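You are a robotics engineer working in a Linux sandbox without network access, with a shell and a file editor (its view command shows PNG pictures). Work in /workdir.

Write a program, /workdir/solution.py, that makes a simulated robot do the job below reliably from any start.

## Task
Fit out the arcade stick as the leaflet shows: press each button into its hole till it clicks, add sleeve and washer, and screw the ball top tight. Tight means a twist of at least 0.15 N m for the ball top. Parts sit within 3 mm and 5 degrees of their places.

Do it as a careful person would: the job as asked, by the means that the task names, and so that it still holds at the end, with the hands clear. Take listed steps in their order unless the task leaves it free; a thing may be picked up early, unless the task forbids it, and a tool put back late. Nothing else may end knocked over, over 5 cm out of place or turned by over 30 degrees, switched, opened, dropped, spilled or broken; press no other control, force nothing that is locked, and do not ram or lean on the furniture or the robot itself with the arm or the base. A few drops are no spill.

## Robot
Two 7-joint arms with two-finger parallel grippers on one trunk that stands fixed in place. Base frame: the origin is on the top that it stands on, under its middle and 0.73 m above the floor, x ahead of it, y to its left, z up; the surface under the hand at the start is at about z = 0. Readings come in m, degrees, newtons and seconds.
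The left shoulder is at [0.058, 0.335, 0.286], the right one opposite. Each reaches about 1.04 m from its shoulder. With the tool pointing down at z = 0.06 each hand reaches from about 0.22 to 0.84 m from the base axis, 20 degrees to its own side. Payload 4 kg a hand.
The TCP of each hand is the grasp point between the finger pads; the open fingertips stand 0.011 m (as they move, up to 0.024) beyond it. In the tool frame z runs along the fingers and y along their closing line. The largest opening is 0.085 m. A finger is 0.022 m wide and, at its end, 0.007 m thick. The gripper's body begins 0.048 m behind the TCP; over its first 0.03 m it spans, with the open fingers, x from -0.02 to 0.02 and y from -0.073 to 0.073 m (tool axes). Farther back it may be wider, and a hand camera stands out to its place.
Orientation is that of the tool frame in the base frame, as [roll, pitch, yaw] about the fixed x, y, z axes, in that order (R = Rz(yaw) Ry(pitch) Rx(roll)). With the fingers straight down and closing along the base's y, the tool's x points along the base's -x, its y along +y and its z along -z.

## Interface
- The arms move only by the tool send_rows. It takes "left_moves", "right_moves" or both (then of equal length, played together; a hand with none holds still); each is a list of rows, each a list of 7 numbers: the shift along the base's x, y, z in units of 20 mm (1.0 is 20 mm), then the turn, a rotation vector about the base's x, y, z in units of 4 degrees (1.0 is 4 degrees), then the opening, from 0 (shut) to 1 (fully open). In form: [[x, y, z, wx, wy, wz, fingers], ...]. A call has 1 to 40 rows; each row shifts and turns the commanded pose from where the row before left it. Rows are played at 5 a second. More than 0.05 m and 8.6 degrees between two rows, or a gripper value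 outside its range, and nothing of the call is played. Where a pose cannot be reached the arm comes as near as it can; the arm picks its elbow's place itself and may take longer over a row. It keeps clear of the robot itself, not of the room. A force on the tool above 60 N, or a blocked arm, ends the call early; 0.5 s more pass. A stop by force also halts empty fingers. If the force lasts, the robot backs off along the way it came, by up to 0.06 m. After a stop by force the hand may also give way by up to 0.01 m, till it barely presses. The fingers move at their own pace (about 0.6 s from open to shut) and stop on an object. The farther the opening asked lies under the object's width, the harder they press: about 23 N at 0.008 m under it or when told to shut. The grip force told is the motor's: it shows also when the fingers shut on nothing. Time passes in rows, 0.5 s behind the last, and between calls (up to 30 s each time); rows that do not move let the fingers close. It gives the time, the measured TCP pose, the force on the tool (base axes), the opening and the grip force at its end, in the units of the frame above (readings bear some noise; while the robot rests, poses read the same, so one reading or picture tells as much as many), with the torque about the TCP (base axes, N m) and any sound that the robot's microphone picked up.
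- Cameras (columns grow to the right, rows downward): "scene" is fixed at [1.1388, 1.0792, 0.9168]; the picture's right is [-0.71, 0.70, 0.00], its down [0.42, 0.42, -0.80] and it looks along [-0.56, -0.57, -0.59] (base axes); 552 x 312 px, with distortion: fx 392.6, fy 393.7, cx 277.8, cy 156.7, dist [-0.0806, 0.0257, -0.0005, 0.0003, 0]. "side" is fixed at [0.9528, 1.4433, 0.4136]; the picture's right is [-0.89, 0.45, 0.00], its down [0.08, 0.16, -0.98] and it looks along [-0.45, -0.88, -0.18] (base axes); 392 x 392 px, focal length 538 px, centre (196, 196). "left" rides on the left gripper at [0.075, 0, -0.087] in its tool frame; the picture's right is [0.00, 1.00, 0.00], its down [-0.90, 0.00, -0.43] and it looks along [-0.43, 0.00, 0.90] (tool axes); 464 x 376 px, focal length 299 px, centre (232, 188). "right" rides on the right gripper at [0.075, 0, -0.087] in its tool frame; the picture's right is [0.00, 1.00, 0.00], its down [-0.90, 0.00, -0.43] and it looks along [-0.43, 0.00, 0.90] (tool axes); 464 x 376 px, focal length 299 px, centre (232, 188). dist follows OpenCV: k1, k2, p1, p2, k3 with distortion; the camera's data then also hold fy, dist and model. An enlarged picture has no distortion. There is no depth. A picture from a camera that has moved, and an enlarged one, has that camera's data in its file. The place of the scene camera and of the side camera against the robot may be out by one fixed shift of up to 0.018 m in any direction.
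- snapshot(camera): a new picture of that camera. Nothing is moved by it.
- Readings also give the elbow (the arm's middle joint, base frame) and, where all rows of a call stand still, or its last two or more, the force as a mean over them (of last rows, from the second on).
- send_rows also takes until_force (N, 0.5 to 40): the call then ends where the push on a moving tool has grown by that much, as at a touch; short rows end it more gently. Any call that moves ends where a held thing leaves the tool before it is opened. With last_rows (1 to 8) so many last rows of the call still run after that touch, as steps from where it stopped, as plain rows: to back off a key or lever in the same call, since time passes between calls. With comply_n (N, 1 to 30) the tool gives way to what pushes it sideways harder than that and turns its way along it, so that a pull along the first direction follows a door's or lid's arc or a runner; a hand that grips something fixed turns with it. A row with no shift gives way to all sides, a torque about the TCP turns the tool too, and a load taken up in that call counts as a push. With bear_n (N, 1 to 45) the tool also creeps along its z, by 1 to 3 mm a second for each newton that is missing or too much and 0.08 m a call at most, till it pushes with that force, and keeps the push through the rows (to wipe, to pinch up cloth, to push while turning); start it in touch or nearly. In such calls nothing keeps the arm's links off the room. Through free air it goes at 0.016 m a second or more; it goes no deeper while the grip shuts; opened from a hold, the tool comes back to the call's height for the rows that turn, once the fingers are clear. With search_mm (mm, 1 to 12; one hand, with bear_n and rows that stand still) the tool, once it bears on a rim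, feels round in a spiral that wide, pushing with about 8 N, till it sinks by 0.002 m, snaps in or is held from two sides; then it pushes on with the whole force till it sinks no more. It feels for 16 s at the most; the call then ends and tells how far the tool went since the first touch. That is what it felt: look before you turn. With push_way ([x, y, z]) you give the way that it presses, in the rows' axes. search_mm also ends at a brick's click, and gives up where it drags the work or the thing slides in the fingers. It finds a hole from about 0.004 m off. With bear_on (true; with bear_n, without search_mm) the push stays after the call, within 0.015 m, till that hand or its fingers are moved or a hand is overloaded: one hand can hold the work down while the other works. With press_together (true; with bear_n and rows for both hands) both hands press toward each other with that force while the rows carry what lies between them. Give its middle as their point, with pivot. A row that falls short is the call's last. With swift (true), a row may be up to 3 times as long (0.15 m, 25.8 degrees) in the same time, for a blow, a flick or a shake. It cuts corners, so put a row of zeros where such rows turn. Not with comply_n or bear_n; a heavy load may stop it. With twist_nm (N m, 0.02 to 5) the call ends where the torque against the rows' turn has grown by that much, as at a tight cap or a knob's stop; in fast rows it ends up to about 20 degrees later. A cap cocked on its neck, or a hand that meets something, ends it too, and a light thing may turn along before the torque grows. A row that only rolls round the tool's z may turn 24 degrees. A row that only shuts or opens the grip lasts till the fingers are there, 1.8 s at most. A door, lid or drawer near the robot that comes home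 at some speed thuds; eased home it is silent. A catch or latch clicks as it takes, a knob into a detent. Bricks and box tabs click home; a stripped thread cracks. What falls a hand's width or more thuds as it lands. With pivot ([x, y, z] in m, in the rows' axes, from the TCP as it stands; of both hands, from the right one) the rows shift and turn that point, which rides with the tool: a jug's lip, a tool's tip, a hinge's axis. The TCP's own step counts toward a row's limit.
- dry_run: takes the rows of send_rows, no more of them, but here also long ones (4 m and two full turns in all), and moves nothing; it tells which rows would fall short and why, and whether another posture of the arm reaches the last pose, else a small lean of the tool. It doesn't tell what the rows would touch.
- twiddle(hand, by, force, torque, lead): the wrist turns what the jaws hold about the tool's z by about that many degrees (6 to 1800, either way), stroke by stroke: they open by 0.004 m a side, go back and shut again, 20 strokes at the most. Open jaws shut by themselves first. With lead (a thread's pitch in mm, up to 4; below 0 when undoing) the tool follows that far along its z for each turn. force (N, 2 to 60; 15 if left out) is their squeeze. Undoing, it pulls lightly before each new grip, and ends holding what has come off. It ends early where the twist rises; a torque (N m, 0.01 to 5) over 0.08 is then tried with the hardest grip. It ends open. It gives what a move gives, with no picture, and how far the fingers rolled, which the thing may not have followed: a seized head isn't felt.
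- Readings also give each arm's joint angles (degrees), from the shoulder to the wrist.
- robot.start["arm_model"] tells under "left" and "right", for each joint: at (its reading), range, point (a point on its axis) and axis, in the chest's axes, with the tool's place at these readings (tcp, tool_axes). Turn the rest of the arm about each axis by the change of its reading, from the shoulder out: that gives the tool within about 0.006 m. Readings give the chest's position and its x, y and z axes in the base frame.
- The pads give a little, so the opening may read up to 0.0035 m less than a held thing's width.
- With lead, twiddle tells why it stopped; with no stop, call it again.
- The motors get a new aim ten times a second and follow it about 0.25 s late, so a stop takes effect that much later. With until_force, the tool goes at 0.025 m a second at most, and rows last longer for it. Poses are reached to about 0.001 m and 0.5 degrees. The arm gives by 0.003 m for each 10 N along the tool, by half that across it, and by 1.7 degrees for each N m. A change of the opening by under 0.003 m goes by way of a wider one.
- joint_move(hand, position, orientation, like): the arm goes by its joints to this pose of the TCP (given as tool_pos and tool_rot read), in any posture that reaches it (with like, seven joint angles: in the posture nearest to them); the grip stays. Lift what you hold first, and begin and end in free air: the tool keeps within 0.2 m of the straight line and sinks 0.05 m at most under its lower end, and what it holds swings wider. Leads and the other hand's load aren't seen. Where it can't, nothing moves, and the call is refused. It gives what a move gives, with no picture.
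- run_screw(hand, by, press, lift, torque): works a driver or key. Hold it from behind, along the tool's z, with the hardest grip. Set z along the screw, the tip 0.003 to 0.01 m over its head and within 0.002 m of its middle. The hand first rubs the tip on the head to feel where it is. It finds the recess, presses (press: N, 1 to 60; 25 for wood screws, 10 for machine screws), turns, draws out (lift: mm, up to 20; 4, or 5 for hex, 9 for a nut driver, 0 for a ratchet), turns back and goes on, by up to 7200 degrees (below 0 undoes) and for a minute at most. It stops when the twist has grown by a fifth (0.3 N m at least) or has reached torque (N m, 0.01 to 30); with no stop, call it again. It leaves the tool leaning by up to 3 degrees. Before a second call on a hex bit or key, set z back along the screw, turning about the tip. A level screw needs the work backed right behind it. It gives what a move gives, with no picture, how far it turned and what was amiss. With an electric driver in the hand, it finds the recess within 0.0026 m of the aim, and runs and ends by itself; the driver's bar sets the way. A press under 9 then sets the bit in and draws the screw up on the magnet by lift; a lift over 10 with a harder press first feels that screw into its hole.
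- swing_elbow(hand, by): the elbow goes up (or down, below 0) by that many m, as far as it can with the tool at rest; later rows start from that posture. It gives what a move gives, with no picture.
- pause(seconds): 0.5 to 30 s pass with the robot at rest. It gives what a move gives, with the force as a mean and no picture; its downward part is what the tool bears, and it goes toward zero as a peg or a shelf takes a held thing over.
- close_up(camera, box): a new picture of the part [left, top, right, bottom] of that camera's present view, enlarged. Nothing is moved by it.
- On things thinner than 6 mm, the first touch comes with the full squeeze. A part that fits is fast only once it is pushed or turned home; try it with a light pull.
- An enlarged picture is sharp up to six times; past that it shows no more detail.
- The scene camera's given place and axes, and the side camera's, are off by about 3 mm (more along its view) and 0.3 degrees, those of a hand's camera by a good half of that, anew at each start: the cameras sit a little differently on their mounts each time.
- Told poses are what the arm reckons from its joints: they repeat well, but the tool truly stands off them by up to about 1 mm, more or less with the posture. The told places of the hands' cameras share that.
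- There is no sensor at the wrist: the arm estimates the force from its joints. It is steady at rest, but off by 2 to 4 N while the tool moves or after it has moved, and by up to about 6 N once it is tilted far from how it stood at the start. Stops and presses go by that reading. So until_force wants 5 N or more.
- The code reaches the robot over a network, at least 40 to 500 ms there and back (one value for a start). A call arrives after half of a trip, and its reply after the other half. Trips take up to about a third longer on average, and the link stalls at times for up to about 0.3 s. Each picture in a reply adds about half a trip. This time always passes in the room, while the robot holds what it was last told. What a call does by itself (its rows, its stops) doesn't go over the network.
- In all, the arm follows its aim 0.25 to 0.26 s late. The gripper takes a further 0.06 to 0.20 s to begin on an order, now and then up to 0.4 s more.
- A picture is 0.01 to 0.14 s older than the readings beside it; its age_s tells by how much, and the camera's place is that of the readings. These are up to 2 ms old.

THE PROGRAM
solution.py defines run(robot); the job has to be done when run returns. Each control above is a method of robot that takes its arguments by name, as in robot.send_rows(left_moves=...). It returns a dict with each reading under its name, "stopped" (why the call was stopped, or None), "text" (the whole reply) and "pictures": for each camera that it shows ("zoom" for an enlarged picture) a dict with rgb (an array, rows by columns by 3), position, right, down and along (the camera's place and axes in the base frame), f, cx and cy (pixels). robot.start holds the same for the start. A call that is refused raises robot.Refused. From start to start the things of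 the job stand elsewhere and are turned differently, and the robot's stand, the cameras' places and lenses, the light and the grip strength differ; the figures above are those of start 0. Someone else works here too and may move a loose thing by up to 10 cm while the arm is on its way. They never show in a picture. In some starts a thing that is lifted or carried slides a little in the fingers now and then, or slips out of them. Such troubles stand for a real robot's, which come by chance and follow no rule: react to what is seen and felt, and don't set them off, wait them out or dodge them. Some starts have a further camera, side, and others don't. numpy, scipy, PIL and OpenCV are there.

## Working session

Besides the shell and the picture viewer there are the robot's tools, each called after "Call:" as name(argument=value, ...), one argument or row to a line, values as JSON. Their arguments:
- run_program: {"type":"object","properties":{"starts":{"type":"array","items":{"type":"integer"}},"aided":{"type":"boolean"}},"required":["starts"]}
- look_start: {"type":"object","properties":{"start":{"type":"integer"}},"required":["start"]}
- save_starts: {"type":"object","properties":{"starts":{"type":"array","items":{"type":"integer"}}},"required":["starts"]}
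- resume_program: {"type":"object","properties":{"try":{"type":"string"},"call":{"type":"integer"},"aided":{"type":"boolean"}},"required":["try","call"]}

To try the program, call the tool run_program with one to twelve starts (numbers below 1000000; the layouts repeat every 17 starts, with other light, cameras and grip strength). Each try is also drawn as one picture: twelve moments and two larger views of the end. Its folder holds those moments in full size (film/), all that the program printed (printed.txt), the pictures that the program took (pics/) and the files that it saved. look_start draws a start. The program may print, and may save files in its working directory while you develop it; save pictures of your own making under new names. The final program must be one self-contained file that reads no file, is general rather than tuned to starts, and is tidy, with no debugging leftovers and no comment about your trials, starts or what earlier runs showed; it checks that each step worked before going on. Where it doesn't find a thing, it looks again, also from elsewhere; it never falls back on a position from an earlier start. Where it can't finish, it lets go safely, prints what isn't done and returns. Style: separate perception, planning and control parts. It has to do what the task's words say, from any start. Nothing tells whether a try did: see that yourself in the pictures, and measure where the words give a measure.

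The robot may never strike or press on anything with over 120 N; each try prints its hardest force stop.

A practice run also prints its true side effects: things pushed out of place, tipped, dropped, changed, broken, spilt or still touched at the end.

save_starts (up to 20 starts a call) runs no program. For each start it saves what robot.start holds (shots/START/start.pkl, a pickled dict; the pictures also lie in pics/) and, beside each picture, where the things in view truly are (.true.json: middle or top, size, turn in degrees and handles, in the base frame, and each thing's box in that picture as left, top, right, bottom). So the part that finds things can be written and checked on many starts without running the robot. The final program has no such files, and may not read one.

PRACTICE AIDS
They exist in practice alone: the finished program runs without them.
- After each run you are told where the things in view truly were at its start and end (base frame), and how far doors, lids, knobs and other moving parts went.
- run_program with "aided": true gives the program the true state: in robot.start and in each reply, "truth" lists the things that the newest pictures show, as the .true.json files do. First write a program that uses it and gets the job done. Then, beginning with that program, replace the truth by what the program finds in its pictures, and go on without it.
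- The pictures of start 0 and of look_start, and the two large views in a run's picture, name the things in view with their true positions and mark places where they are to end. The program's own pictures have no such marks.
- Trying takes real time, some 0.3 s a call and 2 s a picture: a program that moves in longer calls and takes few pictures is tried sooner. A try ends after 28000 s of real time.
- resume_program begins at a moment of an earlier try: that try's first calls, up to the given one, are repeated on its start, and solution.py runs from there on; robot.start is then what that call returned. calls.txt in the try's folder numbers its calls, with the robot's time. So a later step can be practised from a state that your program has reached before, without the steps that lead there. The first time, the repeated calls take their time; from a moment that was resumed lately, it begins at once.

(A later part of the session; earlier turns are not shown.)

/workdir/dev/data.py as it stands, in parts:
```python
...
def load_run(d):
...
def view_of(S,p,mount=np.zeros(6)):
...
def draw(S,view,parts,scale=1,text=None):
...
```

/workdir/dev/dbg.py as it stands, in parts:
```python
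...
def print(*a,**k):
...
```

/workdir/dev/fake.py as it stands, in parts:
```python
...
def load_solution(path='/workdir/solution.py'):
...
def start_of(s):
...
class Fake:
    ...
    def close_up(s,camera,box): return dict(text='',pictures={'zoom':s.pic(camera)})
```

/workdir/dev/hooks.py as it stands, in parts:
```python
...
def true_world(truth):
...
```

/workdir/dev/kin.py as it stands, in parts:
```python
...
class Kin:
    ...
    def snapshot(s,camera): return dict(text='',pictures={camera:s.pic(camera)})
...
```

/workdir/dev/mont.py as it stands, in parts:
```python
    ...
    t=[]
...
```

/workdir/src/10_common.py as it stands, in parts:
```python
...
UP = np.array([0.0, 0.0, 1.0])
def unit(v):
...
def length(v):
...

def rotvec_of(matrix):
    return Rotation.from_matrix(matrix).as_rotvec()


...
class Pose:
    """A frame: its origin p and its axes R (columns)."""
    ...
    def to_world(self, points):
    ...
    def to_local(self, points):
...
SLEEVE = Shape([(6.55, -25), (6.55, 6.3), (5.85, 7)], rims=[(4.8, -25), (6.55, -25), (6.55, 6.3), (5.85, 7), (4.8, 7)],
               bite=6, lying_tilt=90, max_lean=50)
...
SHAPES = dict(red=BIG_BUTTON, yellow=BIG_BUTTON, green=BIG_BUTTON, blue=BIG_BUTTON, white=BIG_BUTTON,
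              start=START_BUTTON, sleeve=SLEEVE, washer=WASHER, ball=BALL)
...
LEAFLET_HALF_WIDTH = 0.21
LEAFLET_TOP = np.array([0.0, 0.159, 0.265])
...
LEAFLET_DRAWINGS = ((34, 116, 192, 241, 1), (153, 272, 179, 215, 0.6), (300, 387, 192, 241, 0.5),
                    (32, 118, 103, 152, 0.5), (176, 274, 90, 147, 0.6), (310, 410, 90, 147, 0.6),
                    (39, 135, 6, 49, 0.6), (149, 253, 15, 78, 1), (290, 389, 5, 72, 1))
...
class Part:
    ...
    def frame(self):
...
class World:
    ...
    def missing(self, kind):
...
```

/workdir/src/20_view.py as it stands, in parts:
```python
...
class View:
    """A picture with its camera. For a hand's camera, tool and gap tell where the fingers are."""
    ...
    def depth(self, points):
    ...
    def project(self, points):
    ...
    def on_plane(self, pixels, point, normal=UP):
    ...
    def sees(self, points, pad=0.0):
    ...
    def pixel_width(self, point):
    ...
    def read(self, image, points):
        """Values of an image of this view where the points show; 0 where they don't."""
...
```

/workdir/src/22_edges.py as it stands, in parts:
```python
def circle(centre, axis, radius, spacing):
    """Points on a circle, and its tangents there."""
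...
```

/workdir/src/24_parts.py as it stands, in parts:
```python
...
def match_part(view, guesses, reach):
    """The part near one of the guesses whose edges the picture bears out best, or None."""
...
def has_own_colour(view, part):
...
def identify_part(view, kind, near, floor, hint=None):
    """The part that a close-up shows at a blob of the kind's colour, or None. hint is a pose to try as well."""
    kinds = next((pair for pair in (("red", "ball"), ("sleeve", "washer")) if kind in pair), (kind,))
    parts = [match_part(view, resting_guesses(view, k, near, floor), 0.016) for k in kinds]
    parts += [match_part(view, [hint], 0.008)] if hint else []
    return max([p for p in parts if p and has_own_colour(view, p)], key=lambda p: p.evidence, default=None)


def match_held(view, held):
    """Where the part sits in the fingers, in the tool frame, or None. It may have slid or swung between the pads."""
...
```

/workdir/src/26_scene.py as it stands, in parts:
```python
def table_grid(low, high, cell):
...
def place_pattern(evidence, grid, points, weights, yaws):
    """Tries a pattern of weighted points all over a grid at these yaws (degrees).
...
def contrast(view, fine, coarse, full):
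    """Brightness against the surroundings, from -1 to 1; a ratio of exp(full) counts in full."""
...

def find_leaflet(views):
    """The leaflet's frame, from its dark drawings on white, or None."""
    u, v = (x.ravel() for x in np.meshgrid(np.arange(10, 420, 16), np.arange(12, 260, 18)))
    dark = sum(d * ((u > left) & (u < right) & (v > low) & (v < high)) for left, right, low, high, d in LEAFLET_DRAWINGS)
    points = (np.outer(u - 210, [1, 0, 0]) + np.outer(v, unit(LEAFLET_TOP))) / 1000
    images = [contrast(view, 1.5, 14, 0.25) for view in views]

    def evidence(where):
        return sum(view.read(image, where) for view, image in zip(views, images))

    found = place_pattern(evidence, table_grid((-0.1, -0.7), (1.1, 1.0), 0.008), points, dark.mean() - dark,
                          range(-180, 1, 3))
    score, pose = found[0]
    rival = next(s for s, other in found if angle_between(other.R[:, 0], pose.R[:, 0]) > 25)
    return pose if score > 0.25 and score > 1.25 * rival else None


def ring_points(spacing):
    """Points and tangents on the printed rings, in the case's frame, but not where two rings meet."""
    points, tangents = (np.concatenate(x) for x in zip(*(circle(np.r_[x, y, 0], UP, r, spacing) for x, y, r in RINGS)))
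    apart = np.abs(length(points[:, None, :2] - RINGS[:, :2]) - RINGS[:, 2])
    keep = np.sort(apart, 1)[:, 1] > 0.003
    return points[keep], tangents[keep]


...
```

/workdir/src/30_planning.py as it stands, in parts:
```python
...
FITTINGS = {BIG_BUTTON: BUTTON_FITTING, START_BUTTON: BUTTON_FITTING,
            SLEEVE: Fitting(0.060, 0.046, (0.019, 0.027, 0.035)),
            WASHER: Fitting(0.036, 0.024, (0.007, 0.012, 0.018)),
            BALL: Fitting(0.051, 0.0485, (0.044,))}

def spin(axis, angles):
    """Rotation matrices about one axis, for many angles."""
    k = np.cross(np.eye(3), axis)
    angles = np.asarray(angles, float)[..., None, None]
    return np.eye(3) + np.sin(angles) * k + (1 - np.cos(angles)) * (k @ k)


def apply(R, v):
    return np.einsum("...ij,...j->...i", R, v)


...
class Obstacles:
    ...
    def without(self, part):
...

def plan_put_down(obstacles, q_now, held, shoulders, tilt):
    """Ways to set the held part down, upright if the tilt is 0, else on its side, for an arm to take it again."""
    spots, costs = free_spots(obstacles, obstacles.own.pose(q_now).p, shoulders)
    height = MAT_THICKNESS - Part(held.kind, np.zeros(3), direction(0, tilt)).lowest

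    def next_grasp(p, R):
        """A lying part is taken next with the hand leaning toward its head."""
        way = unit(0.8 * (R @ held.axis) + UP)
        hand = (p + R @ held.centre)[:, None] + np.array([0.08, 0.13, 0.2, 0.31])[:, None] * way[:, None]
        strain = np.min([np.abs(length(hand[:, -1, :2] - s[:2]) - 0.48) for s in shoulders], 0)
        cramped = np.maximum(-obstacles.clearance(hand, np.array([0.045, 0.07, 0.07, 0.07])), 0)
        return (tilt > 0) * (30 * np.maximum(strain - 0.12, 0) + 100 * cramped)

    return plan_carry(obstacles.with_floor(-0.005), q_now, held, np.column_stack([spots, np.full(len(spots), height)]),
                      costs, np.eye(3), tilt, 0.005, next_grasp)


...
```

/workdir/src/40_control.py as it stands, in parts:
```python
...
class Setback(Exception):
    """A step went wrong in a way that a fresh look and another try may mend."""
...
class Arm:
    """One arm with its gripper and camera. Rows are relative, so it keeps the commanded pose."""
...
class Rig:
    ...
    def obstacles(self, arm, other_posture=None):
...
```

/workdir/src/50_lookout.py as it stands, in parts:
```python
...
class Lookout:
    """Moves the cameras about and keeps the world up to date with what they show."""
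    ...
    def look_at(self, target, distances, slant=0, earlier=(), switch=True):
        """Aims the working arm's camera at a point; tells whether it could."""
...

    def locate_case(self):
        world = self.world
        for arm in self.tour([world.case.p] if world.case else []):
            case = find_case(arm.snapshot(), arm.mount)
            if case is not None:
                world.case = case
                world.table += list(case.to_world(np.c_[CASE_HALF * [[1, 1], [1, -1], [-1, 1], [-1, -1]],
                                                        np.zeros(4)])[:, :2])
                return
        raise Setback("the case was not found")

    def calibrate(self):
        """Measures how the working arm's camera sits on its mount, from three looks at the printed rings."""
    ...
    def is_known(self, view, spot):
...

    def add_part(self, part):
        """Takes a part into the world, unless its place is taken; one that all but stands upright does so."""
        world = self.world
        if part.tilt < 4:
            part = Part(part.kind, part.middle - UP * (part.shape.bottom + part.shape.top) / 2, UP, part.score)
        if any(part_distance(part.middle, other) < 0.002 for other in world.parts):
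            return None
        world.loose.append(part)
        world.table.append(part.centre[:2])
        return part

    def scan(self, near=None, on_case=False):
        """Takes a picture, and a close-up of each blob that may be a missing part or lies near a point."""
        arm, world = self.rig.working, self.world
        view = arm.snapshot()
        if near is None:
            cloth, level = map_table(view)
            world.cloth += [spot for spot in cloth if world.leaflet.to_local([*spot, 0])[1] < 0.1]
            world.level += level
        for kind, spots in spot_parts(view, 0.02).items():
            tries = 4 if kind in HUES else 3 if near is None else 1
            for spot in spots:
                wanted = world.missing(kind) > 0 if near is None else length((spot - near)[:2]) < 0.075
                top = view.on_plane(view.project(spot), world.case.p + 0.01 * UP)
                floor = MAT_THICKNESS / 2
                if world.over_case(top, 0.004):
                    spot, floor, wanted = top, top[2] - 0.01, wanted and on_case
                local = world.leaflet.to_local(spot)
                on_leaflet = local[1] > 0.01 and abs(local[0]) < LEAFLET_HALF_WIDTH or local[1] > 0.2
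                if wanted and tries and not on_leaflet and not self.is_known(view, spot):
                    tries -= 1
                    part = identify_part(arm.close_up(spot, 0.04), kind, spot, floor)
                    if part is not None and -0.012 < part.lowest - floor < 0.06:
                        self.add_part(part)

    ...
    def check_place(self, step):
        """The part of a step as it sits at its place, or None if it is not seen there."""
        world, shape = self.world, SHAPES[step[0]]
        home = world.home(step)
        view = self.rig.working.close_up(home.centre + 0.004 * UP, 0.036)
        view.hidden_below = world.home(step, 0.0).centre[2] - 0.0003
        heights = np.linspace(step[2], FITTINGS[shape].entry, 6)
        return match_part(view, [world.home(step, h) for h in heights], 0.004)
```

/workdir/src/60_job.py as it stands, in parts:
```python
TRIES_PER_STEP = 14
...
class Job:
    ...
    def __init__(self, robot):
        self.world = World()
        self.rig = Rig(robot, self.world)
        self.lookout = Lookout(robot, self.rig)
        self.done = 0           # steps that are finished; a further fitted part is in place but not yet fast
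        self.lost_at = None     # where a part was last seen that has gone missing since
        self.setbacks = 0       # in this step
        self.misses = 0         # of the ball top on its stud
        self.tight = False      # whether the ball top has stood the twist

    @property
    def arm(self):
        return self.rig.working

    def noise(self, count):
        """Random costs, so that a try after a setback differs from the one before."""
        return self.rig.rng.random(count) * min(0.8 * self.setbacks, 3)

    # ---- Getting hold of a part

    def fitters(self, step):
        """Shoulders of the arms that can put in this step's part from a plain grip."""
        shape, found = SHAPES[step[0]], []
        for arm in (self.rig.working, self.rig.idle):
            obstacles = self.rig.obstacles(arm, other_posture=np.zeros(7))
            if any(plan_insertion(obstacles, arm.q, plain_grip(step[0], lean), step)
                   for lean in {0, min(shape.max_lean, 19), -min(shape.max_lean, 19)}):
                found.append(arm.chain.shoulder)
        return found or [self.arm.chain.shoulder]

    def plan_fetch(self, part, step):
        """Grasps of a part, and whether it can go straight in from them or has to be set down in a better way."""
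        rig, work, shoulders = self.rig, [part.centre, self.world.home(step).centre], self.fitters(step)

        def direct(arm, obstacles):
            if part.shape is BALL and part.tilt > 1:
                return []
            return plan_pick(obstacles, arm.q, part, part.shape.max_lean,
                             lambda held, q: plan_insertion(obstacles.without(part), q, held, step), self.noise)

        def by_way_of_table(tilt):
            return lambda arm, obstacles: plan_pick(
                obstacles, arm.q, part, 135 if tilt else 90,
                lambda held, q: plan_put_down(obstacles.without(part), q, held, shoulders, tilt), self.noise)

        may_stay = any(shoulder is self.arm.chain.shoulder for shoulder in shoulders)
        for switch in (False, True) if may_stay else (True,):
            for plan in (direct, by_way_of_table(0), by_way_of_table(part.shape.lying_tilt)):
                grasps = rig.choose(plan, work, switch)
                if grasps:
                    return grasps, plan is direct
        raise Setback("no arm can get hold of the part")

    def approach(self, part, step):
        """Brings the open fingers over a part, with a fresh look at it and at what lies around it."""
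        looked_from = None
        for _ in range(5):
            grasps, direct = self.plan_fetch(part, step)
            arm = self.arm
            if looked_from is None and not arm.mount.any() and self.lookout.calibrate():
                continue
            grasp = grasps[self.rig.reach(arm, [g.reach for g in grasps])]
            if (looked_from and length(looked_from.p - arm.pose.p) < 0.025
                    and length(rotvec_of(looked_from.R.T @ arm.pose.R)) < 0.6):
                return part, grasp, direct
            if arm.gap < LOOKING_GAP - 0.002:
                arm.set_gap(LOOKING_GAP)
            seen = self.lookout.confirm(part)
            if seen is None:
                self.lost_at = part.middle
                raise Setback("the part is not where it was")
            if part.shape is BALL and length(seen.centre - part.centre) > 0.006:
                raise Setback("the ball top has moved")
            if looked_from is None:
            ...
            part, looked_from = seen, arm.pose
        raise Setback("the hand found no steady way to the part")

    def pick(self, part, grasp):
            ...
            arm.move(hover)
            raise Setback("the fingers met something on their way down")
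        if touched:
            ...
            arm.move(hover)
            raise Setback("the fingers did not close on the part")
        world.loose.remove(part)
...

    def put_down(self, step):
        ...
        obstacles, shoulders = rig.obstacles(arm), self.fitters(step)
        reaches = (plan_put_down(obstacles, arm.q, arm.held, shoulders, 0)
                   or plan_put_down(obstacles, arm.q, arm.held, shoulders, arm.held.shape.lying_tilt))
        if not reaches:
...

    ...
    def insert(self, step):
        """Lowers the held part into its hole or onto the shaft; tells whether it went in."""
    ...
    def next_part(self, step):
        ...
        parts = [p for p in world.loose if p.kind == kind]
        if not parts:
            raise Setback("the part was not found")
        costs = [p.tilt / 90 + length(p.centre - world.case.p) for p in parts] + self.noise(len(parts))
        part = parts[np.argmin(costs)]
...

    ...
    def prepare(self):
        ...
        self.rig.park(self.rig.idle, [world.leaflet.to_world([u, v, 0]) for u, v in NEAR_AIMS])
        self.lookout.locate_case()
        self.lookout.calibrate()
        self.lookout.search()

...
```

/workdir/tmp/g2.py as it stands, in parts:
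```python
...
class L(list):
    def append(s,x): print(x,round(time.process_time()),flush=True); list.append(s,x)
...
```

```bash
cd /workdir && cat dev/fake.py dev/kin.py | head -220; cat tmp/p6.py
```

```text
"""Kinematic stand-in for quick planner checks."""
import pickle,sys,numpy as np,time
def load_solution(path='/workdir/solution.py'):
    import types; m=types.ModuleType('sol'); sys.modules['sol']=m; exec(compile(open(path).read(),path,'exec'),m.__dict__); return m
def start_of(s):
    import json
    d=pickle.load(open(f'/workdir/shots/{s}/start.pkl','rb')); th={}
    import glob
    T=json.load(open(f'/workdir/shots/{s}/pics/000_scene.true.json'))['things']
    for f in glob.glob(f'/workdir/shots/{s}/pics/*.true.json'):
        for t in json.load(open(f))['things']:
            if t['name'] not in [x['name'] for x in T]: T.append(t)
    d['truth']=T; return d
class Fake:
    class Refused(Exception): pass
    def __init__(s,S,start):
        s.S=S; s.start=start_of(start); s.r=dict(s.start); s.r['text']=''; s.r['pictures']={}
    def joint_move(s,hand,position,orientation,like):
        s.r=dict(s.r); s.r['t']+=1+np.abs(np.array(like)-s.r[hand+'_joint angles']).max()/20
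        s.r[hand+'_tool_pos']=position; s.r[hand+'_tool_rot']=orientation; s.r[hand+'_joint angles']=like; return s.r
    def pic(s,c):
        if c not in('left','right'): return s.start['pictures'][c]
        S=s.S; R=S.Rotation.from_euler('xyz',s.r[c+'_tool_rot'],degrees=True).as_matrix(); A=S.CAMERA_AXES@R.T
        return dict(s.start['pictures'][c],position=s.r[c+'_tool_pos']+R@S.CAMERA_PLACE,right=A[0],down=A[1],along=A[2])
    def snapshot(s,camera): return dict(text='',pictures={camera:s.pic(camera)})
    def close_up(s,camera,box): return dict(text='',pictures={'zoom':s.pic(camera)})
"""Kinematic run of the whole job with perfect perception."""
import sys,time,traceback; sys.path.insert(0,'/workdir/dev')
from fake import *
np.set_printoptions(precision=3,suppress=True,linewidth=200)
S=load_solution()
AZ={(0,'green'):123,(1,'red'):180,(1,'sleeve'):0,(5,'white'):137,(5,'blue'):135,(10,'red'):-4,(14,'start'):-132}
class Kin:
    class Refused(Exception): pass
    def __init__(s,n,seed):
        s.start=start_of(n); s.w=S.true_world(s.start['truth']); s.r=dict(s.start); s.held=None; s.n=0; s.log=[]; rng=np.random.default_rng(seed)
        for i,p in enumerate(s.w.loose):
            if p.tilt>5:
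                a=S.direction(AZ.get((n,p.kind),rng.uniform(0,360)) if not seed else rng.uniform(0,360),p.tilt); s.w.loose[i]=S.Part(p.kind,p.middle-a*(p.shape.top+p.shape.bottom)/2,a)
        if seed:
            for i,p in enumerate(s.w.loose):
                if rng.random()<0.3:
                    a=S.direction(rng.uniform(0,360),rng.choice([p.shape.lying_tilt,180 if p.kind!='washer' else 0],p=[.8,.2])); q=S.Part(p.kind,p.middle-a*(p.shape.top+p.shape.bottom)/2,a)
                    s.w.loose[i]=S.Part(p.kind,q.centre+[0,0,0.006-q.lowest],a)
        s.parts=list(s.w.loose); s.chains={h:S.Arm(s,h).chain for h in('left','right')}
    def pose(s,h): return S.Pose(np.array(s.r[h+'_tool_pos']),S.Rotation.from_euler('xyz',s.r[h+'_tool_rot'],degrees=True).as_matrix())
    def put(s,h,P,q):
        s.r=dict(s.r); s.r[h+'_tool_pos']=P.p; s.r[h+'_tool_rot']=S.Rotation.from_matrix(P.R).as_euler('xyz',degrees=True); s.r[h+'_joint angles']=np.degrees(q); s.r['text']=''; s.r['stopped']=None
    def joint_move(s,hand,position,orientation,like):
        s.n+=1; s.r['t']+=1+np.abs(np.array(like)-s.r[hand+'_joint angles']).max()/20
        s.put(hand,S.Pose(np.array(position),S.Rotation.from_euler('xyz',orientation,degrees=True).as_matrix()),np.radians(like)); return s.r
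    def send_rows(s,until_force=None,**kw):
        h='left' if 'left_moves' in kw else 'right'; rows=np.array(kw[h+'_moves']); s.n+=1; s.r['t']+=0.5+0.2*len(rows); assert len(rows)<=40
        for row in rows:
            assert S.length(row[:3])*0.02<0.05 and S.length(row[3:6])*4<8.6
            P=s.pose(h); P=S.Pose(P.p+row[:3]*0.02,S.turn(np.radians(row[3:6]*4))@P.R)
            q,ok=s.chains[h].track(np.radians(s.r[h+'_joint angles'])[None],P.p[None],P.R[None])
            if not ok[0] or s.chains[h].slack(q)[0]<0:
                s.r=dict(s.r,text='out of reach',stopped=None); s.log.append('OUT OF REACH'); return s.r
            s.put(h,P,q[0]); g=s.r[h+'_finger_gap']
            if until_force:
                hit=None; low=S.lowest_point(P.p[None],P.R[None],S.hand_spheres(g))[0]
                if s.held:
                    L=s.held.out_of_frame(P)
                    if L.lowest<0.0061 or (L.kind=='ball' and s.w.over_case(L.centre) and L.centre[2]<0.1055): hit=''
                elif low<s.floor(P)+0.0001: hit=''
                elif g<0.002 and low<0.0665: hit='\nheard: snap'
                if hit is not None: s.r.update(stopped='touch',text="row's line"+hit); return s.r
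        want=rows[-1,6]*S.FULL_GAP; P=s.pose(h)
        if s.held and want>0.005:
            L=s.held.out_of_frame(P); s.held=None; s.parts.append(L); s.log.append('in' if s.w.over_case(L.centre) else 'down%d'%L.tilt)
        if not s.held and want<0.001:
            for p in s.parts:
                l=P.to_local(p.centre)
                if abs(l[0])<0.011 and abs(l[1])<0.005 and 0<l[2]<0.026 and not s.w.over_case(p.centre):
                    s.held=p.in_frame(P); s.parts.remove(p); s.log.append('%s:%s%d/%d'%(h[0],p.kind,p.tilt,S.angle_between(s.held.axis,-S.UP))); break
        s.r[h+'_finger_gap']=s.held.shape.width if s.held and want<0.005 else want
        return s.r
    def floor(s,P): return s.w.floor_under(min(s.parts,key=lambda p:S.length(p.centre-P.p))) if s.parts and not s.w.over_case(P.p) else 0
    def twiddle(s,hand,**k):
        s.held=None; s.r=dict(s.r,text='fingers rolled: 10 rose to the torque'); s.r[hand+'_finger_gap']=0.045; return s.r
    def pic(s,c):
        P=s.pose(c); A=S.CAMERA_AXES@P.R.T
        return dict(s.start['pictures'][c],position=P.to_world(S.CAMERA_PLACE),right=A[0],down=A[1],along=A[2])
    def snapshot(s,camera): return dict(text='',pictures={camera:s.pic(camera)})
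    def close_up(s,camera,box): return dict(text='',pictures={'zoom':s.pic(camera)})
def go(n,seed):
    K=Kin(n,seed); w=K.w
    S.find_leaflet=lambda v:w.leaflet
    S.find_case=lambda v,m:w.case if v.sees(w.case.p[None])[0] else None
    S.fit_case=lambda v,c,m,*a:(w.case,m+1e-9*(len(v)>1),0.9 if all(v and x.inside(x.project(c.to_world(S.RINGS*[1,1,0]))).any() for x in v) else 0)
    def spots(v,h):
        o={}
        for p in K.parts:
            if v.sees(p.middle[None],0.005)[0] and not w.over_case(p.centre): o.setdefault(p.kind,[]).append(p.middle)
        return o
    S.spot_parts=spots
    def ident(v,k,near,floor,hint=None):
        c=[p for p in K.parts if p.kind==k and S.length(p.middle-near)<0.02]
        if c and not v.sees(c[0].middle[None])[0]: K.log.append('HIDDEN'); return None
        return S.Part(k,c[0].centre,c[0].axis if k!='ball' else S.UP,0.9) if c else None
    S.identify_part=ident
    S.match_held=lambda v,h:K.held
    S.match_part=lambda v,g,r:g[0]
    def hole(v,b):
        a=[p for p in K.parts if p.kind=='ball'][0].axis
        return a if S.angle_between(-a,v.eye-b.centre)<70 else None
    S.find_hole=hole
    def table(v):
        g=np.array([w.leaflet.to_world([u,x,0]) for u in np.arange(-0.26,0.27,0.02) for x in np.arange(-0.31,-0.05,0.02)])
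        return list(w.cloth)*2,[x[:2] for x in g if not w.over_case(x,0.03) and min(S.length((x-p.centre)[:2]) for p in w.loose)>0.045]
    S.map_table=table
    t=time.time()
    try: S.Job(K).run()
    except Exception: traceback.print_exc()
    print('L',n,'sim %.0f calls %d cpu %.0f'%(K.r['t'],K.n,time.time()-t),' '.join(x for x in K.log if x!='in'),flush=True)
for a in sys.argv[1:] if __name__=='__main__' else ():
    n,_,seed=a.partition(':'); go(int(n),int(seed or 0))
import sys; sys.path.insert(0,'/workdir/dev')
from data import *
from fake import *
S=load_solution()
t0=time.time(); rng=np.random.default_rng(1); sc=[]
for d in sorted(glob.glob('/workdir/runs/009*')):
    L=load_run(d)
    for p in L['pics']:
        if not p['zoom']: continue
        v=view_of(S,p); k=p['note']['kind']; mid=p['note']['middle']
        tr=min(S.true_parts(L['start']['truth']),key=lambda t:S.length(t[1]-mid))
        for kk in sorted({k,'white','sleeve'}|({'start','yellow','red'} if k in('start','yellow','red') else set())):
            b=S.identify_part(v,kk,mid+np.r_[rng.uniform(-0.006,0.006,2),0],0.003)
            right=b is not None and b.kind==k and S.length(b.middle-mid)<0.009 and abs(b.tilt-tr[3])<6
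            if kk==k and right: sc.append((round(b.score,2),k))
            if (kk==k and not right) or (kk!=k and b is not None and not right): print(d[-2:],p['n'],k,'as',kk,'->',b and (b.kind,((b.middle-mid)*1000).round(1),round(b.tilt),round(b.score,2),round(b.evidence)))
print(time.time()-t0,sorted(sc)[:12])
```

```bash
cd /workdir && python3 - <<'P'
def sub(f,a,b,n=1):
    s=open(f).read(); assert s.count(a)==n,(f,a,s.count(a)); open(f,'w').write(s.replace(a,b))
f='src/24_parts.py'
sub(f,'''    parts += [match_part(view, [hint], 0.008)] if hint else []
    return max([p for p in parts if p and has_own_colour(view, p)], key=lambda p: p.evidence, default=None)
''','''    parts += [match_part(view, [hint], 0.008)] if hint else []
    glossy = hint is not None and hint.shape is SLEEVE
    return max([p for p in parts if p and (has_own_colour(view, p) or glossy and p.shape is SLEEVE and p.score > 0.6)],
               key=lambda p: p.evidence, default=None)
''')
f='src/50_lookout.py'
sub(f,'''    def add_part(self, part):''','''    def is_doubted(self, view, spot):
        """Whether it has twice come to nothing to go for what shows at a spot."""
        pixel = view.project(spot)
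        return sum(length(view.on_plane(pixel, point) - point) < 0.02 for point in self.world.doubts) > 1

    def is_backdrop(self, view, spot):
        """Whether what shows at a spot is print on the leaflet or lies by the wall."""
        leaflet = self.world.leaflet
        hit = view.on_plane(view.project(spot), leaflet.p, leaflet.R @ np.cross([1, 0, 0], LEAFLET_TOP))
        u, _, height = leaflet.to_local(hit)
        return (view.depth(hit) > 0 and abs(u) < LEAFLET_HALF_WIDTH + 0.005 and 0.001 < height < LEAFLET_TOP[2]
                or leaflet.to_local(spot)[1] > 0.2)

    def add_part(self, part):''')
sub(f,'''                wanted = world.missing(kind) > 0 if near is None else length((spot - near)[:2]) < 0.075
''','''                if near is None:
                    wanted = world.missing(kind) > 0 and not self.is_doubted(view, spot)
                else:
                    wanted = length((spot - near)[:2]) < 0.075
''')
sub(f,'''                local = world.leaflet.to_local(spot)
                on_leaflet = local[1] > 0.01 and abs(local[0]) < LEAFLET_HALF_WIDTH or local[1] > 0.2
                if wanted and tries and not on_leaflet and not self.is_known(view, spot):
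''','''                if wanted and tries and not self.is_backdrop(view, spot) and not self.is_known(view, spot):
''')
sub(f,'''        """The part of a step as it sits at its place, or None if it is not seen there."""
        world, shape = self.world, SHAPES[step[0]]
        home = world.home(step)
        view = self.rig.working.close_up(home.centre + 0.004 * UP, 0.036)
        view.hidden_below = world.home(step, 0.0).centre[2] - 0.0003
        heights = np.linspace(step[2], FITTINGS[shape].entry, 6)
        return match_part(view, [world.home(step, h) for h in heights], 0.004)
''','''        """The part of a step as it sits at its place, or None if it is not seen there.

        A picture tells little about distance, so the part may be shifted a bit along the line of sight toward its axis.
        """
        world, home = self.world, self.world.home(step)
        view = self.rig.working.close_up(home.centre + 0.004 * UP, 0.036)
        view.hidden_below = world.home(step, 0.0).centre[2] - 0.0003
        heights = np.linspace(step[2], FITTINGS[home.shape].entry, 6)
        seen = match_part(view, [world.home(step, h) for h in heights], 0.004)
        if seen is None:
            return None
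        sight = unit(seen.centre - view.eye)
        across, off = (sight @ home.frame.R)[:2], home.frame.to_local(seen.centre)[:2]
        shift = np.clip(-(across @ off) / (across @ across + 0.03), -0.004, 0.004)
        return Part(seen.kind, seen.centre + shift * sight, seen.axis, seen.score)
''')
f='src/60_job.py'
sub(f,'''    # ---- Getting hold of a part

''','''    # ---- Getting hold of a part

    def doubt(self, part, why):
        """Forgets a loose part that is not as it was thought to be, so that it is looked for anew."""
        if part in self.world.loose:
            self.world.loose.remove(part)
        self.world.doubts.append(part.middle)
        self.lost_at = part.middle
        return Setback(why)

''')
sub(f,'raise Setback("no arm can get hold of the part")','raise self.doubt(part, "no arm can get hold of the part")')
sub(f,'''                self.lost_at = part.middle
                raise Setback("the part is not where it was")''','''                raise self.doubt(part, "the part is not where it was")''')
sub(f,'raise Setback("the hand found no steady way to the part")','raise self.doubt(part, "the hand found no steady way to the part")')
sub(f,'raise Setback("the fingers met something on their way down")','raise self.doubt(part, "the fingers met something on their way down")')
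sub(f,'raise Setback("the fingers did not close on the part")','raise self.doubt(part, "the fingers did not close on the part")')
sub(f,'''        if not parts:
            raise Setback("the part was not found")''','''        if not parts:
            world.doubts.clear()
            raise Setback("the part was not found")''')
sub(f,'''        reaches = (plan_put_down(obstacles, arm.q, arm.held, shoulders, 0)
                   or plan_put_down(obstacles, arm.q, arm.held, shoulders, arm.held.shape.lying_tilt))''','''        reaches = (plan_put_down(obstacles, arm.q, arm.held, shoulders, 0, self.noise)
                   or plan_put_down(obstacles, arm.q, arm.held, shoulders, arm.held.shape.lying_tilt, self.noise))''')
sub(f,'''lambda held, q: plan_put_down(obstacles.without(part), q, held, shoulders, tilt), self.noise)''','''lambda held, q: plan_put_down(obstacles.without(part), q, held, shoulders, tilt, self.noise), self.noise)''')
sub(f,'''        self.setbacks = 0
        for _ in range(TRIES_PER_STEP):''','''        self.setbacks = 0
        self.world.doubts.clear()
        for _ in range(TRIES_PER_STEP):''')
f='src/30_planning.py'
sub(f,'def plan_put_down(obstacles, q_now, held, shoulders, tilt):','def plan_put_down(obstacles, q_now, held, shoulders, tilt, noise):')
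sub(f,'''                      costs, np.eye(3), tilt, 0.005, next_grasp)''','''                      costs + noise(len(costs)), np.eye(3), tilt, 0.005, next_grasp)''')
P
dev/build.sh dev/hooks.py dev/dbg.py; cat dev/data.py; cat > tmp/b1.py <<'P'
import sys; sys.path.insert(0,'/workdir/dev')
from data import *
from fake import *
S=load_solution()
for run,n,spot in(('011_start7',63,[461,-49,20]),('011_start8',418,[491,-3,20])):
    L=load_run('/workdir/runs/'+run); w=S.true_world(L['start']['truth'])
    st=L['start']
    print(w.leaflet.to_local(np.array(spot)/1000))
    import re
    lines=open(f'/workdir/runs/{run}/calls.log').read().split('\n')
    k=[l for l in lines[:n] if 'snapshot' in l][-1].split()[0]
    p=[p for p in L['pics'] if p['n']==int(k)][0]; v=view_of(S,p)
    class R: world=w
    lo=S.Lookout(None,R); print(k,lo.is_backdrop(v,np.array(spot)/1000))
    hit=v.on_plane(v.project(np.array(spot)/1000),w.leaflet.p,w.leaflet.R@np.cross([1,0,0],S.LEAFLET_TOP)); print(w.leaflet.to_local(hit))
P
python3 tmp/b1.py
```

```text
import pickle,glob,cv2,numpy as np,sys
sys.path.insert(0,'/workdir/dev')
from mont import mont
np.set_printoptions(precision=4,suppress=True,linewidth=200)
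def load_run(d):
    L=pickle.load(open(f'{d}/log.pkl','rb'))
    for p in L['pics']:
        p['file']=f"{d}/p{p['n']:03d}.png"; p['pic']['rgb']=cv2.imread(p['file'])[:,:,::-1].copy()
    return L
def view_of(S,p,mount=np.zeros(6)):
    h=p['cam']
    if h not in('left','right'): return S.View(p['pic'])
    r=p['reading']; R=S.Rotation.from_euler('xyz',r[h+'_tool_rot'],degrees=True).as_matrix()
    return S.View(p['pic'],mount,S.Pose(np.array(r[h+'_tool_pos']),R),r[h+'_finger_gap'])
def draw(S,view,parts,scale=1,text=None):
    im=np.ascontiguousarray(np.clip(255*(view.rgb[:,:,::-1]/max(np.percentile(view.rgb,99),120))**0.8,0,255).astype(np.uint8))
    im=cv2.resize(im,None,fx=scale,fy=scale,interpolation=cv2.INTER_CUBIC if scale>1 else cv2.INTER_AREA)
    for p in parts:
        if p is None: continue
        for u,v in (view.project(S.outline(p,view,0.0012)[0])+0.5)*scale-0.5: cv2.circle(im,(int(u*16),int(v*16)),12,(0,255,255) if p.kind!='yellow' else (255,0,0),-1,cv2.LINE_AA,4)
    if text: cv2.putText(im,text,(3,14),0,0.45,(255,255,255),1)
    return im
[0.1789 0.0199 0.02  ]
28 True
[0.1775 0.0167 0.0279]
[0.1747 0.0086 0.02  ]
263 True
[0.1737 0.01   0.0167]
```

```bash
cd /workdir && ls shots | tr '\n' ' '; cat > tmp/b2.py <<'P'
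import sys; sys.path.insert(0,'/workdir/dev')
from data import *
from fake import *
import os
S=load_solution()
for n in sorted(map(int,os.listdir('shots')))[:24]:
    F=Fake(S,n); w=S.true_world(F.start['truth']); pics=F.start['pictures']
    arms=[S.Arm(F,h) for h in('left','right')]
    views=[S.View(pics['scene'])]+[S.View(pics[a.name],tool=a.pose,gap=a.gap) for a in arms]
    f=S.find_leaflet(views)
    if f is None: print(n,None); continue
    e=[w.leaflet.to_local(f.to_world([u,0,0]))[1]*1000 for u in(-0.2,0.2)]
    top=sorted(((w.leaflet.to_local(p.middle)[:2]*1000).round().tolist()[::-1],p.kind) for p in w.loose)[-2:]
    print(n,np.round(e),round(w.leaflet.to_local(f.p)[0]*1000),top)
P
python3 tmp/b2.py
```

```text
0 1 10 11 12 13 14 15 16 2 3 4 5 6 7 8 9 0 [3. 3.] -18 [([-59.0, 214.0], 'yellow'), ([-34.0, 319.0], 'red')]
1 [7. 7.] -10 [([-21.0, 339.0], 'yellow'), ([3.0, 296.0], 'sleeve')]
2 [4. 4.] -6 [([-45.0, 204.0], 'white'), ([-35.0, 133.0], 'yellow')]
3 [13. -8.] 5 [([-39.0, 187.0], 'yellow'), ([-37.0, -4.0], 'ball')]
4 [37. 16.] -16 [([-25.0, 261.0], 'red'), ([-5.0, 311.0], 'green')]
5 [21. 21.] 28 [([-45.0, 257.0], 'sleeve'), ([-34.0, 349.0], 'yellow')]
6 [-1. -1.] 6 [([-17.0, 353.0], 'ball'), ([37.0, 275.0], 'white')]
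7 [10. 10.] 12 [([-70.0, 156.0], 'sleeve'), ([-37.0, 256.0], 'yellow')]
8 [10. 10.] 5 [([-38.0, 175.0], 'blue'), ([22.0, 290.0], 'start')]
9 [10. 10.] -22 [([-54.0, 189.0], 'start'), ([-21.0, 301.0], 'yellow')]
10 [9. 9.] -8 [([-96.0, 118.0], 'washer'), ([24.0, 272.0], 'red')]
11 [-1. -1.] 2 [([-23.0, 248.0], 'ball'), ([-19.0, 355.0], 'yellow')]
12 [15. 15.] 6 [([-64.0, 332.0], 'yellow'), ([-45.0, 278.0], 'red')]
13 [20. -0.] -11 [([-54.0, 247.0], 'white'), ([-41.0, 316.0], 'red')]
14 [33. 33.] 12 [([-96.0, 118.0], 'washer'), ([-39.0, 238.0], 'green')]
15 [-17.   3.] 6 [([-52.0, 251.0], 'yellow'), ([-36.0, 330.0], 'ball')]
16 [4. 4.] 22 [([-39.0, 134.0], 'red'), ([-23.0, 271.0], 'green')]
```

```bash
cd /workdir && cat > tmp/b3.py <<'P'
import sys; sys.path.insert(0,'/workdir/dev')
from fake import *
for t in start_of(14)['truth']: print({k:v for k,v in t.items() if k in('name','centre','size','yaw','tilt')})
P
python3 tmp/b3.py; ls runs; python3 dev/mont.py a 3 1 runs/011_start14/p0{12,16,21,25,29,34}.png 2>&1 | tail -1; grep -n snapshot runs/011_start14/calls.log | head -20 | cut -d: -f2 | tr '\n' ' '
```

```text
{'name': 'arcade stick case', 'centre': [0.518, 0.378, 0.05], 'size': [0.29, 0.196, 0.087], 'yaw': 176.0, 'tilt': 0}
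{'name': 'shaft sleeve', 'centre': [0.195, 0.146, 0.022], 'size': [0.013, 0.013, 0.032], 'yaw': 79.0, 'tilt': 0}
{'name': 'dust washer', 'centre': [0.422, 0.076, 0.016], 'size': [0.036, 0.036, 0.002], 'yaw': -135.0, 'tilt': 0}
{'name': 'small start button', 'centre': [0.089, 0.007, 0.013], 'size': [0.027, 0.027, 0.032], 'yaw': -30.0, 'tilt': 85}
{'name': 'red push button', 'centre': [0.1, 0.224, 0.016], 'size': [0.033, 0.033, 0.032], 'yaw': -82.0, 'tilt': 0}
{'name': 'yellow push button', 'centre': [0.191, 0.262, 0.016], 'size': [0.033, 0.033, 0.032], 'yaw': 153.0, 'tilt': 0}
{'name': 'green push button', 'centre': [0.377, -0.049, 0.022], 'size': [0.033, 0.033, 0.032], 'yaw': 94.0, 'tilt': 0}
{'name': 'blue push button', 'centre': [0.178, 0.098, 0.022], 'size': [0.033, 0.033, 0.032], 'yaw': 167.0, 'tilt': 0}
{'name': 'white push button', 'centre': [0.26, -0.014, 0.022], 'size': [0.033, 0.033, 0.032], 'yaw': -128.0, 'tilt': 0}
{'name': 'blue push button', 'centre': [0.24, 0.201, 0.022], 'size': [0.033, 0.033, 0.032], 'yaw': 59.0, 'tilt': 0}
{'name': 'red push button', 'centre': [0.385, 0.127, 0.022], 'size': [0.033, 0.033, 0.032], 'yaw': 16.0, 'tilt': 0}
{'name': 'yellow push button', 'centre': [0.247, 0.089, 0.022], 'size': [0.033, 0.033, 0.032], 'yaw': 30.0, 'tilt': 0}
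{'name': 'ball top', 'centre': [0.322, 0.266, 0.023], 'size': [0.033, 0.033, 0.033], 'yaw': -83.0, 'tilt': 0}
{'name': 'orange t-shirt', 'centre': [0.155, -0.179, 0.032]}
002_start7
003_start7
004_start7
005_start7
006_start7
007_start4
007_start9
009_start17
009_start18
009_start22
009_start27
009_start28
009_start31
010_start8
011_start14
011_start5
011_start7
011_start8
012_start5
013_start5
014_start5
AttributeError: 'NoneType' object has no attribute 'shape'
5 snapshot left  8 snapshot left  11 snapshot left  15 snapshot left  18 snapshot left  30 snapshot left  39 snapshot left  43 snapshot left  47 snapshot left  52 snapshot left  79 snapshot left  104 snapshot left  120 snapshot left  123 snapshot left  131 snapshot left  140 snapshot left  152 snapshot left  155 snapshot left  163 snapshot left  172 snapshot left  
```

```bash
cd /workdir && cat > tmp/b4.py <<'P'
import sys; sys.path.insert(0,'/workdir/dev')
from data import *
from fake import *
S=load_solution(); ims=[]
for run in('011_start5','011_start14','011_start7','011_start8'):
    L=load_run('/workdir/runs/'+run); st=L['start']
    class F: start=st
    arms=[S.Arm(F,h) for h in('left','right')]; pics=st['pictures']
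    f=S.find_leaflet([S.View(pics['scene'])]+[S.View(pics[a.name],tool=a.pose,gap=a.gap) for a in arms])
    vs=[view_of(S,p) for p in L['pics'] if not p['zoom'] and p['n']<60]
    def box(l,r,b,t):
        c=[(l,b),(r,b),(r,t),(l,t),(l,b)]
        q=np.concatenate([np.linspace(a,b,40) for a,b in zip(c,c[1:])])
        return f.to_world((np.outer(q[:,0]-210,[1,0,0])+np.outer(q[:,1],S.unit(S.LEAFLET_TOP)))/1000)
    pts=np.concatenate([box(0,420,0,309)]+[box(*d[:4]) for d in S.LEAFLET_DRAWINGS])
    vs.sort(key=lambda v:-v.sees(pts).sum())
    for v in vs[:2]:
        im=draw(S,v,[]); 
        for x,y in v.project(pts[v.sees(pts)]): cv2.circle(im,(int(x),int(y)),1,(0,0,255),-1)
        ims.append(im)
cv2.imwrite('tmp/a.png',np.vstack([np.hstack(ims[0::2]),np.hstack(ims[1::2])]))
P
python3 tmp/b4.py
```

```text
(no output)
```

View /workdir/tmp/a.png

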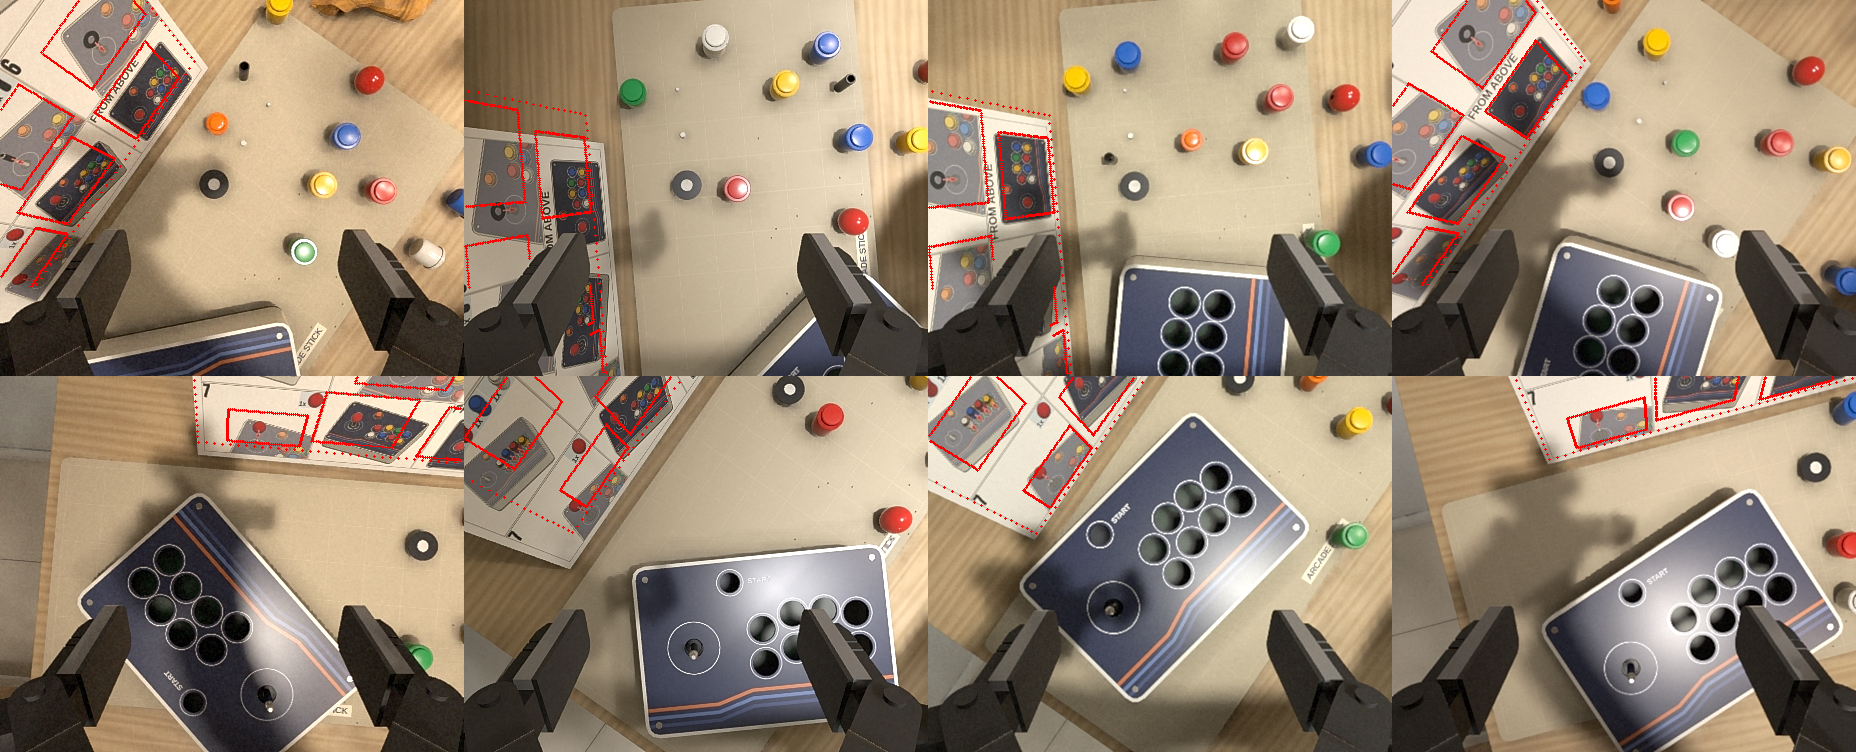

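```bash
cd /workdir && python3 - <<'P'
def sub(f,a,b,n=1):
    s=open(f).read(); assert s.count(a)==n,(f,a,s.count(a)); open(f,'w').write(s.replace(a,b))
f='src/26_scene.py'
sub(f,'''def find_leaflet(views):
    """The leaflet's frame, from its dark drawings on white, or None."""
    u, v = (x.ravel() for x in np.meshgrid(np.arange(10, 420, 16), np.arange(12, 260, 18)))
    dark = sum(d * ((u > left) & (u < right) & (v > low) & (v < high)) for left, right, low, high, d in LEAFLET_DRAWINGS)
    points = (np.outer(u - 210, [1, 0, 0]) + np.outer(v, unit(LEAFLET_TOP))) / 1000
    images''','''def leaflet_pattern(across, up):
    """Points on the leaflet, in its frame, so many mm apart, and how much brighter than the mean it is there."""
    u, v = (x.ravel() for x in np.meshgrid(np.arange(10, 420, across), np.arange(12, 260, up)))
    dark = sum(darkness * ((u > left) & (u < right) & (v > low) & (v < high))
               for left, right, low, high, darkness in LEAFLET_DRAWINGS)
    return (np.outer(u - 210, [1, 0, 0]) + np.outer(v, unit(LEAFLET_TOP))) / 1000, dark.mean() - dark


def find_leaflet(views):
    """The leaflet's rough frame, from its dark drawings on white, or None."""
    images''')
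sub(f,'''    found = place_pattern(evidence, table_grid((-0.1, -0.7), (1.1, 1.0), 0.008), points, dark.mean() - dark,
                          range(-180, 1, 3))''','''    found = place_pattern(evidence, table_grid((-0.1, -0.7), (1.1, 1.0), 0.008), *leaflet_pattern(16, 18),
                          range(-180, 1, 3))''')
sub(f,'''def ring_points(spacing):''','''def refine_leaflet(view, frame):
    """The leaflet's frame near a rough one, from a closer picture."""
    points, weights = leaflet_pattern(9, 9)
    pixel = view.pixel_width(frame.p)
    image = contrast(view, 0.003 / pixel, 0.04 / pixel, 0.4)
    for reach, twist in ((0.045, 0.12), (0.008, 0.03)):
        shifts = table_grid((-reach, -reach), (1.01 * reach, 1.01 * reach), reach / 8).reshape(-1, 3)
        turns = spin(UP, np.linspace(-twist, twist, 7)) @ frame.R
        scores = np.array([view.read(image, frame.p + shifts[:, None] + points @ R.T) @ weights for R in turns])
        i, j = np.unravel_index(scores.argmax(), scores.shape)
        frame = Pose(frame.p + shifts[j], turns[i])
    return frame


def ring_points(spacing):''')
f='src/30_planning.py'
s=open(f).read()
a=s.index('def spin(axis, angles):'); b=s.index('def apply(R, v):')
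blk=s[a:b]; open(f,'w').write(s[:a]+s[b:])
sub('src/10_common.py','def rotvec_of(matrix):',blk+'def rotvec_of(matrix):')
f='src/50_lookout.py'
sub(f,'''    def locate_case(self):''','''    def measure_leaflet(self):
        """Betters the leaflet's frame by a look from close by, since the scene camera's place is not well known."""
        world = self.world
        if self.look_at(world.leaflet.to_world(0.25 * LEAFLET_TOP), (0.42, 0.48, 0.36), 25):
            world.leaflet = refine_leaflet(self.rig.working.snapshot(), world.leaflet)

    def locate_case(self):''')
sub('src/60_job.py','''        self.lookout.locate_case()
        self.lookout.calibrate()''','''        self.lookout.measure_leaflet()
        self.lookout.locate_case()
        self.lookout.calibrate()''')
sub('dev/kin.py','''    S.find_leaflet=lambda v:w.leaflet
''','''    S.find_leaflet=lambda v:w.leaflet
    S.refine_leaflet=lambda v,f:f
''')
P
dev/build.sh dev/hooks.py dev/dbg.py
cat > tmp/b4.py <<'P'
import sys,time; sys.path.insert(0,'/workdir/dev')
from data import *
from fake import *
S=load_solution(); ims=[]
for run in('011_start5','011_start14','011_start7','011_start8','009_start17','009_start18','009_start22','009_start27'):
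    L=load_run('/workdir/runs/'+run); st=L['start']
    class F: start=st
    arms=[S.Arm(F,h) for h in('left','right')]; pics=st['pictures']
    f0=S.find_leaflet([S.View(pics['scene'])]+[S.View(pics[a.name],tool=a.pose,gap=a.gap) for a in arms])
    vs=[view_of(S,p) for p in L['pics'] if not p['zoom'] and p['n']<60 and p['cam']!='scene']
    def box(f,l,r,b,t):
        c=[(l,b),(r,b),(r,t),(l,t),(l,b)]
        q=np.concatenate([np.linspace(a,b,40) for a,b in zip(c,c[1:])])
        return f.to_world((np.outer(q[:,0]-210,[1,0,0])+np.outer(q[:,1],S.unit(S.LEAFLET_TOP)))/1000)
    al=lambda f:np.concatenate([box(f,0,420,0,309)]+[box(f,*d[:4]) for d in S.LEAFLET_DRAWINGS])
    vs.sort(key=lambda v:-v.sees(al(f0)).sum())
    for k,v in enumerate(vs[:2]):
        t=time.time(); f=S.refine_leaflet(v,f0); print(run,(f0.to_local(f.p)*1000).round(),np.degrees(S.rotvec_of(f.R@f0.R.T))[2].round(1),round(time.time()-t,1),v.sees(al(f0)).mean().round(2))
        im=draw(S,v,[]); pts=al(f)
        for x,y in v.project(pts[v.sees(pts)]): cv2.circle(im,(int(x),int(y)),1,(0,0,255),-1)
        if k==0: ims.append(im)
cv2.imwrite('tmp/a.png',np.vstack([np.hstack(ims[:4]),np.hstack(ims[4:])]))
P
python3 tmp/b4.py
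```

```text
011_start5 [  7. -13.   0.] 0.6 0.4 0.43
011_start5 [ 11. -13.   0.] 1.7 0.4 0.31
011_start14 [-36. -16.   0.] 0.6 0.4 0.28
011_start14 [-33. -19.   0.] 1.7 0.4 0.26
011_start7 [-5.  2.  0.] 1.7 0.4 0.28
011_start7 [4. 8. 0.] 4.0 0.4 0.26
011_start8 [ 3. -3.  0.] 1.7 0.4 0.43
011_start8 [ 7. -2.  0.] 0.0 0.4 0.23
009_start17 [22.  6.  0.] 2.3 0.4 0.39
009_start17 [28.  8.  0.] 3.4 0.5 0.21
009_start18 [-1. 12.  0.] 1.1 0.5 0.3
009_start18 [ 38. -47.   0.] 1.7 0.4 0.12
009_start22 [ 4. -3.  0.] 0.6 0.4 0.4
009_start22 [10.  3.  0.] 0.6 0.5 0.38
009_start27 [-6. -8.  0.] 1.1 0.4 0.21
009_start27 [-3.  5.  0.] 5.2 0.4 0.14
```

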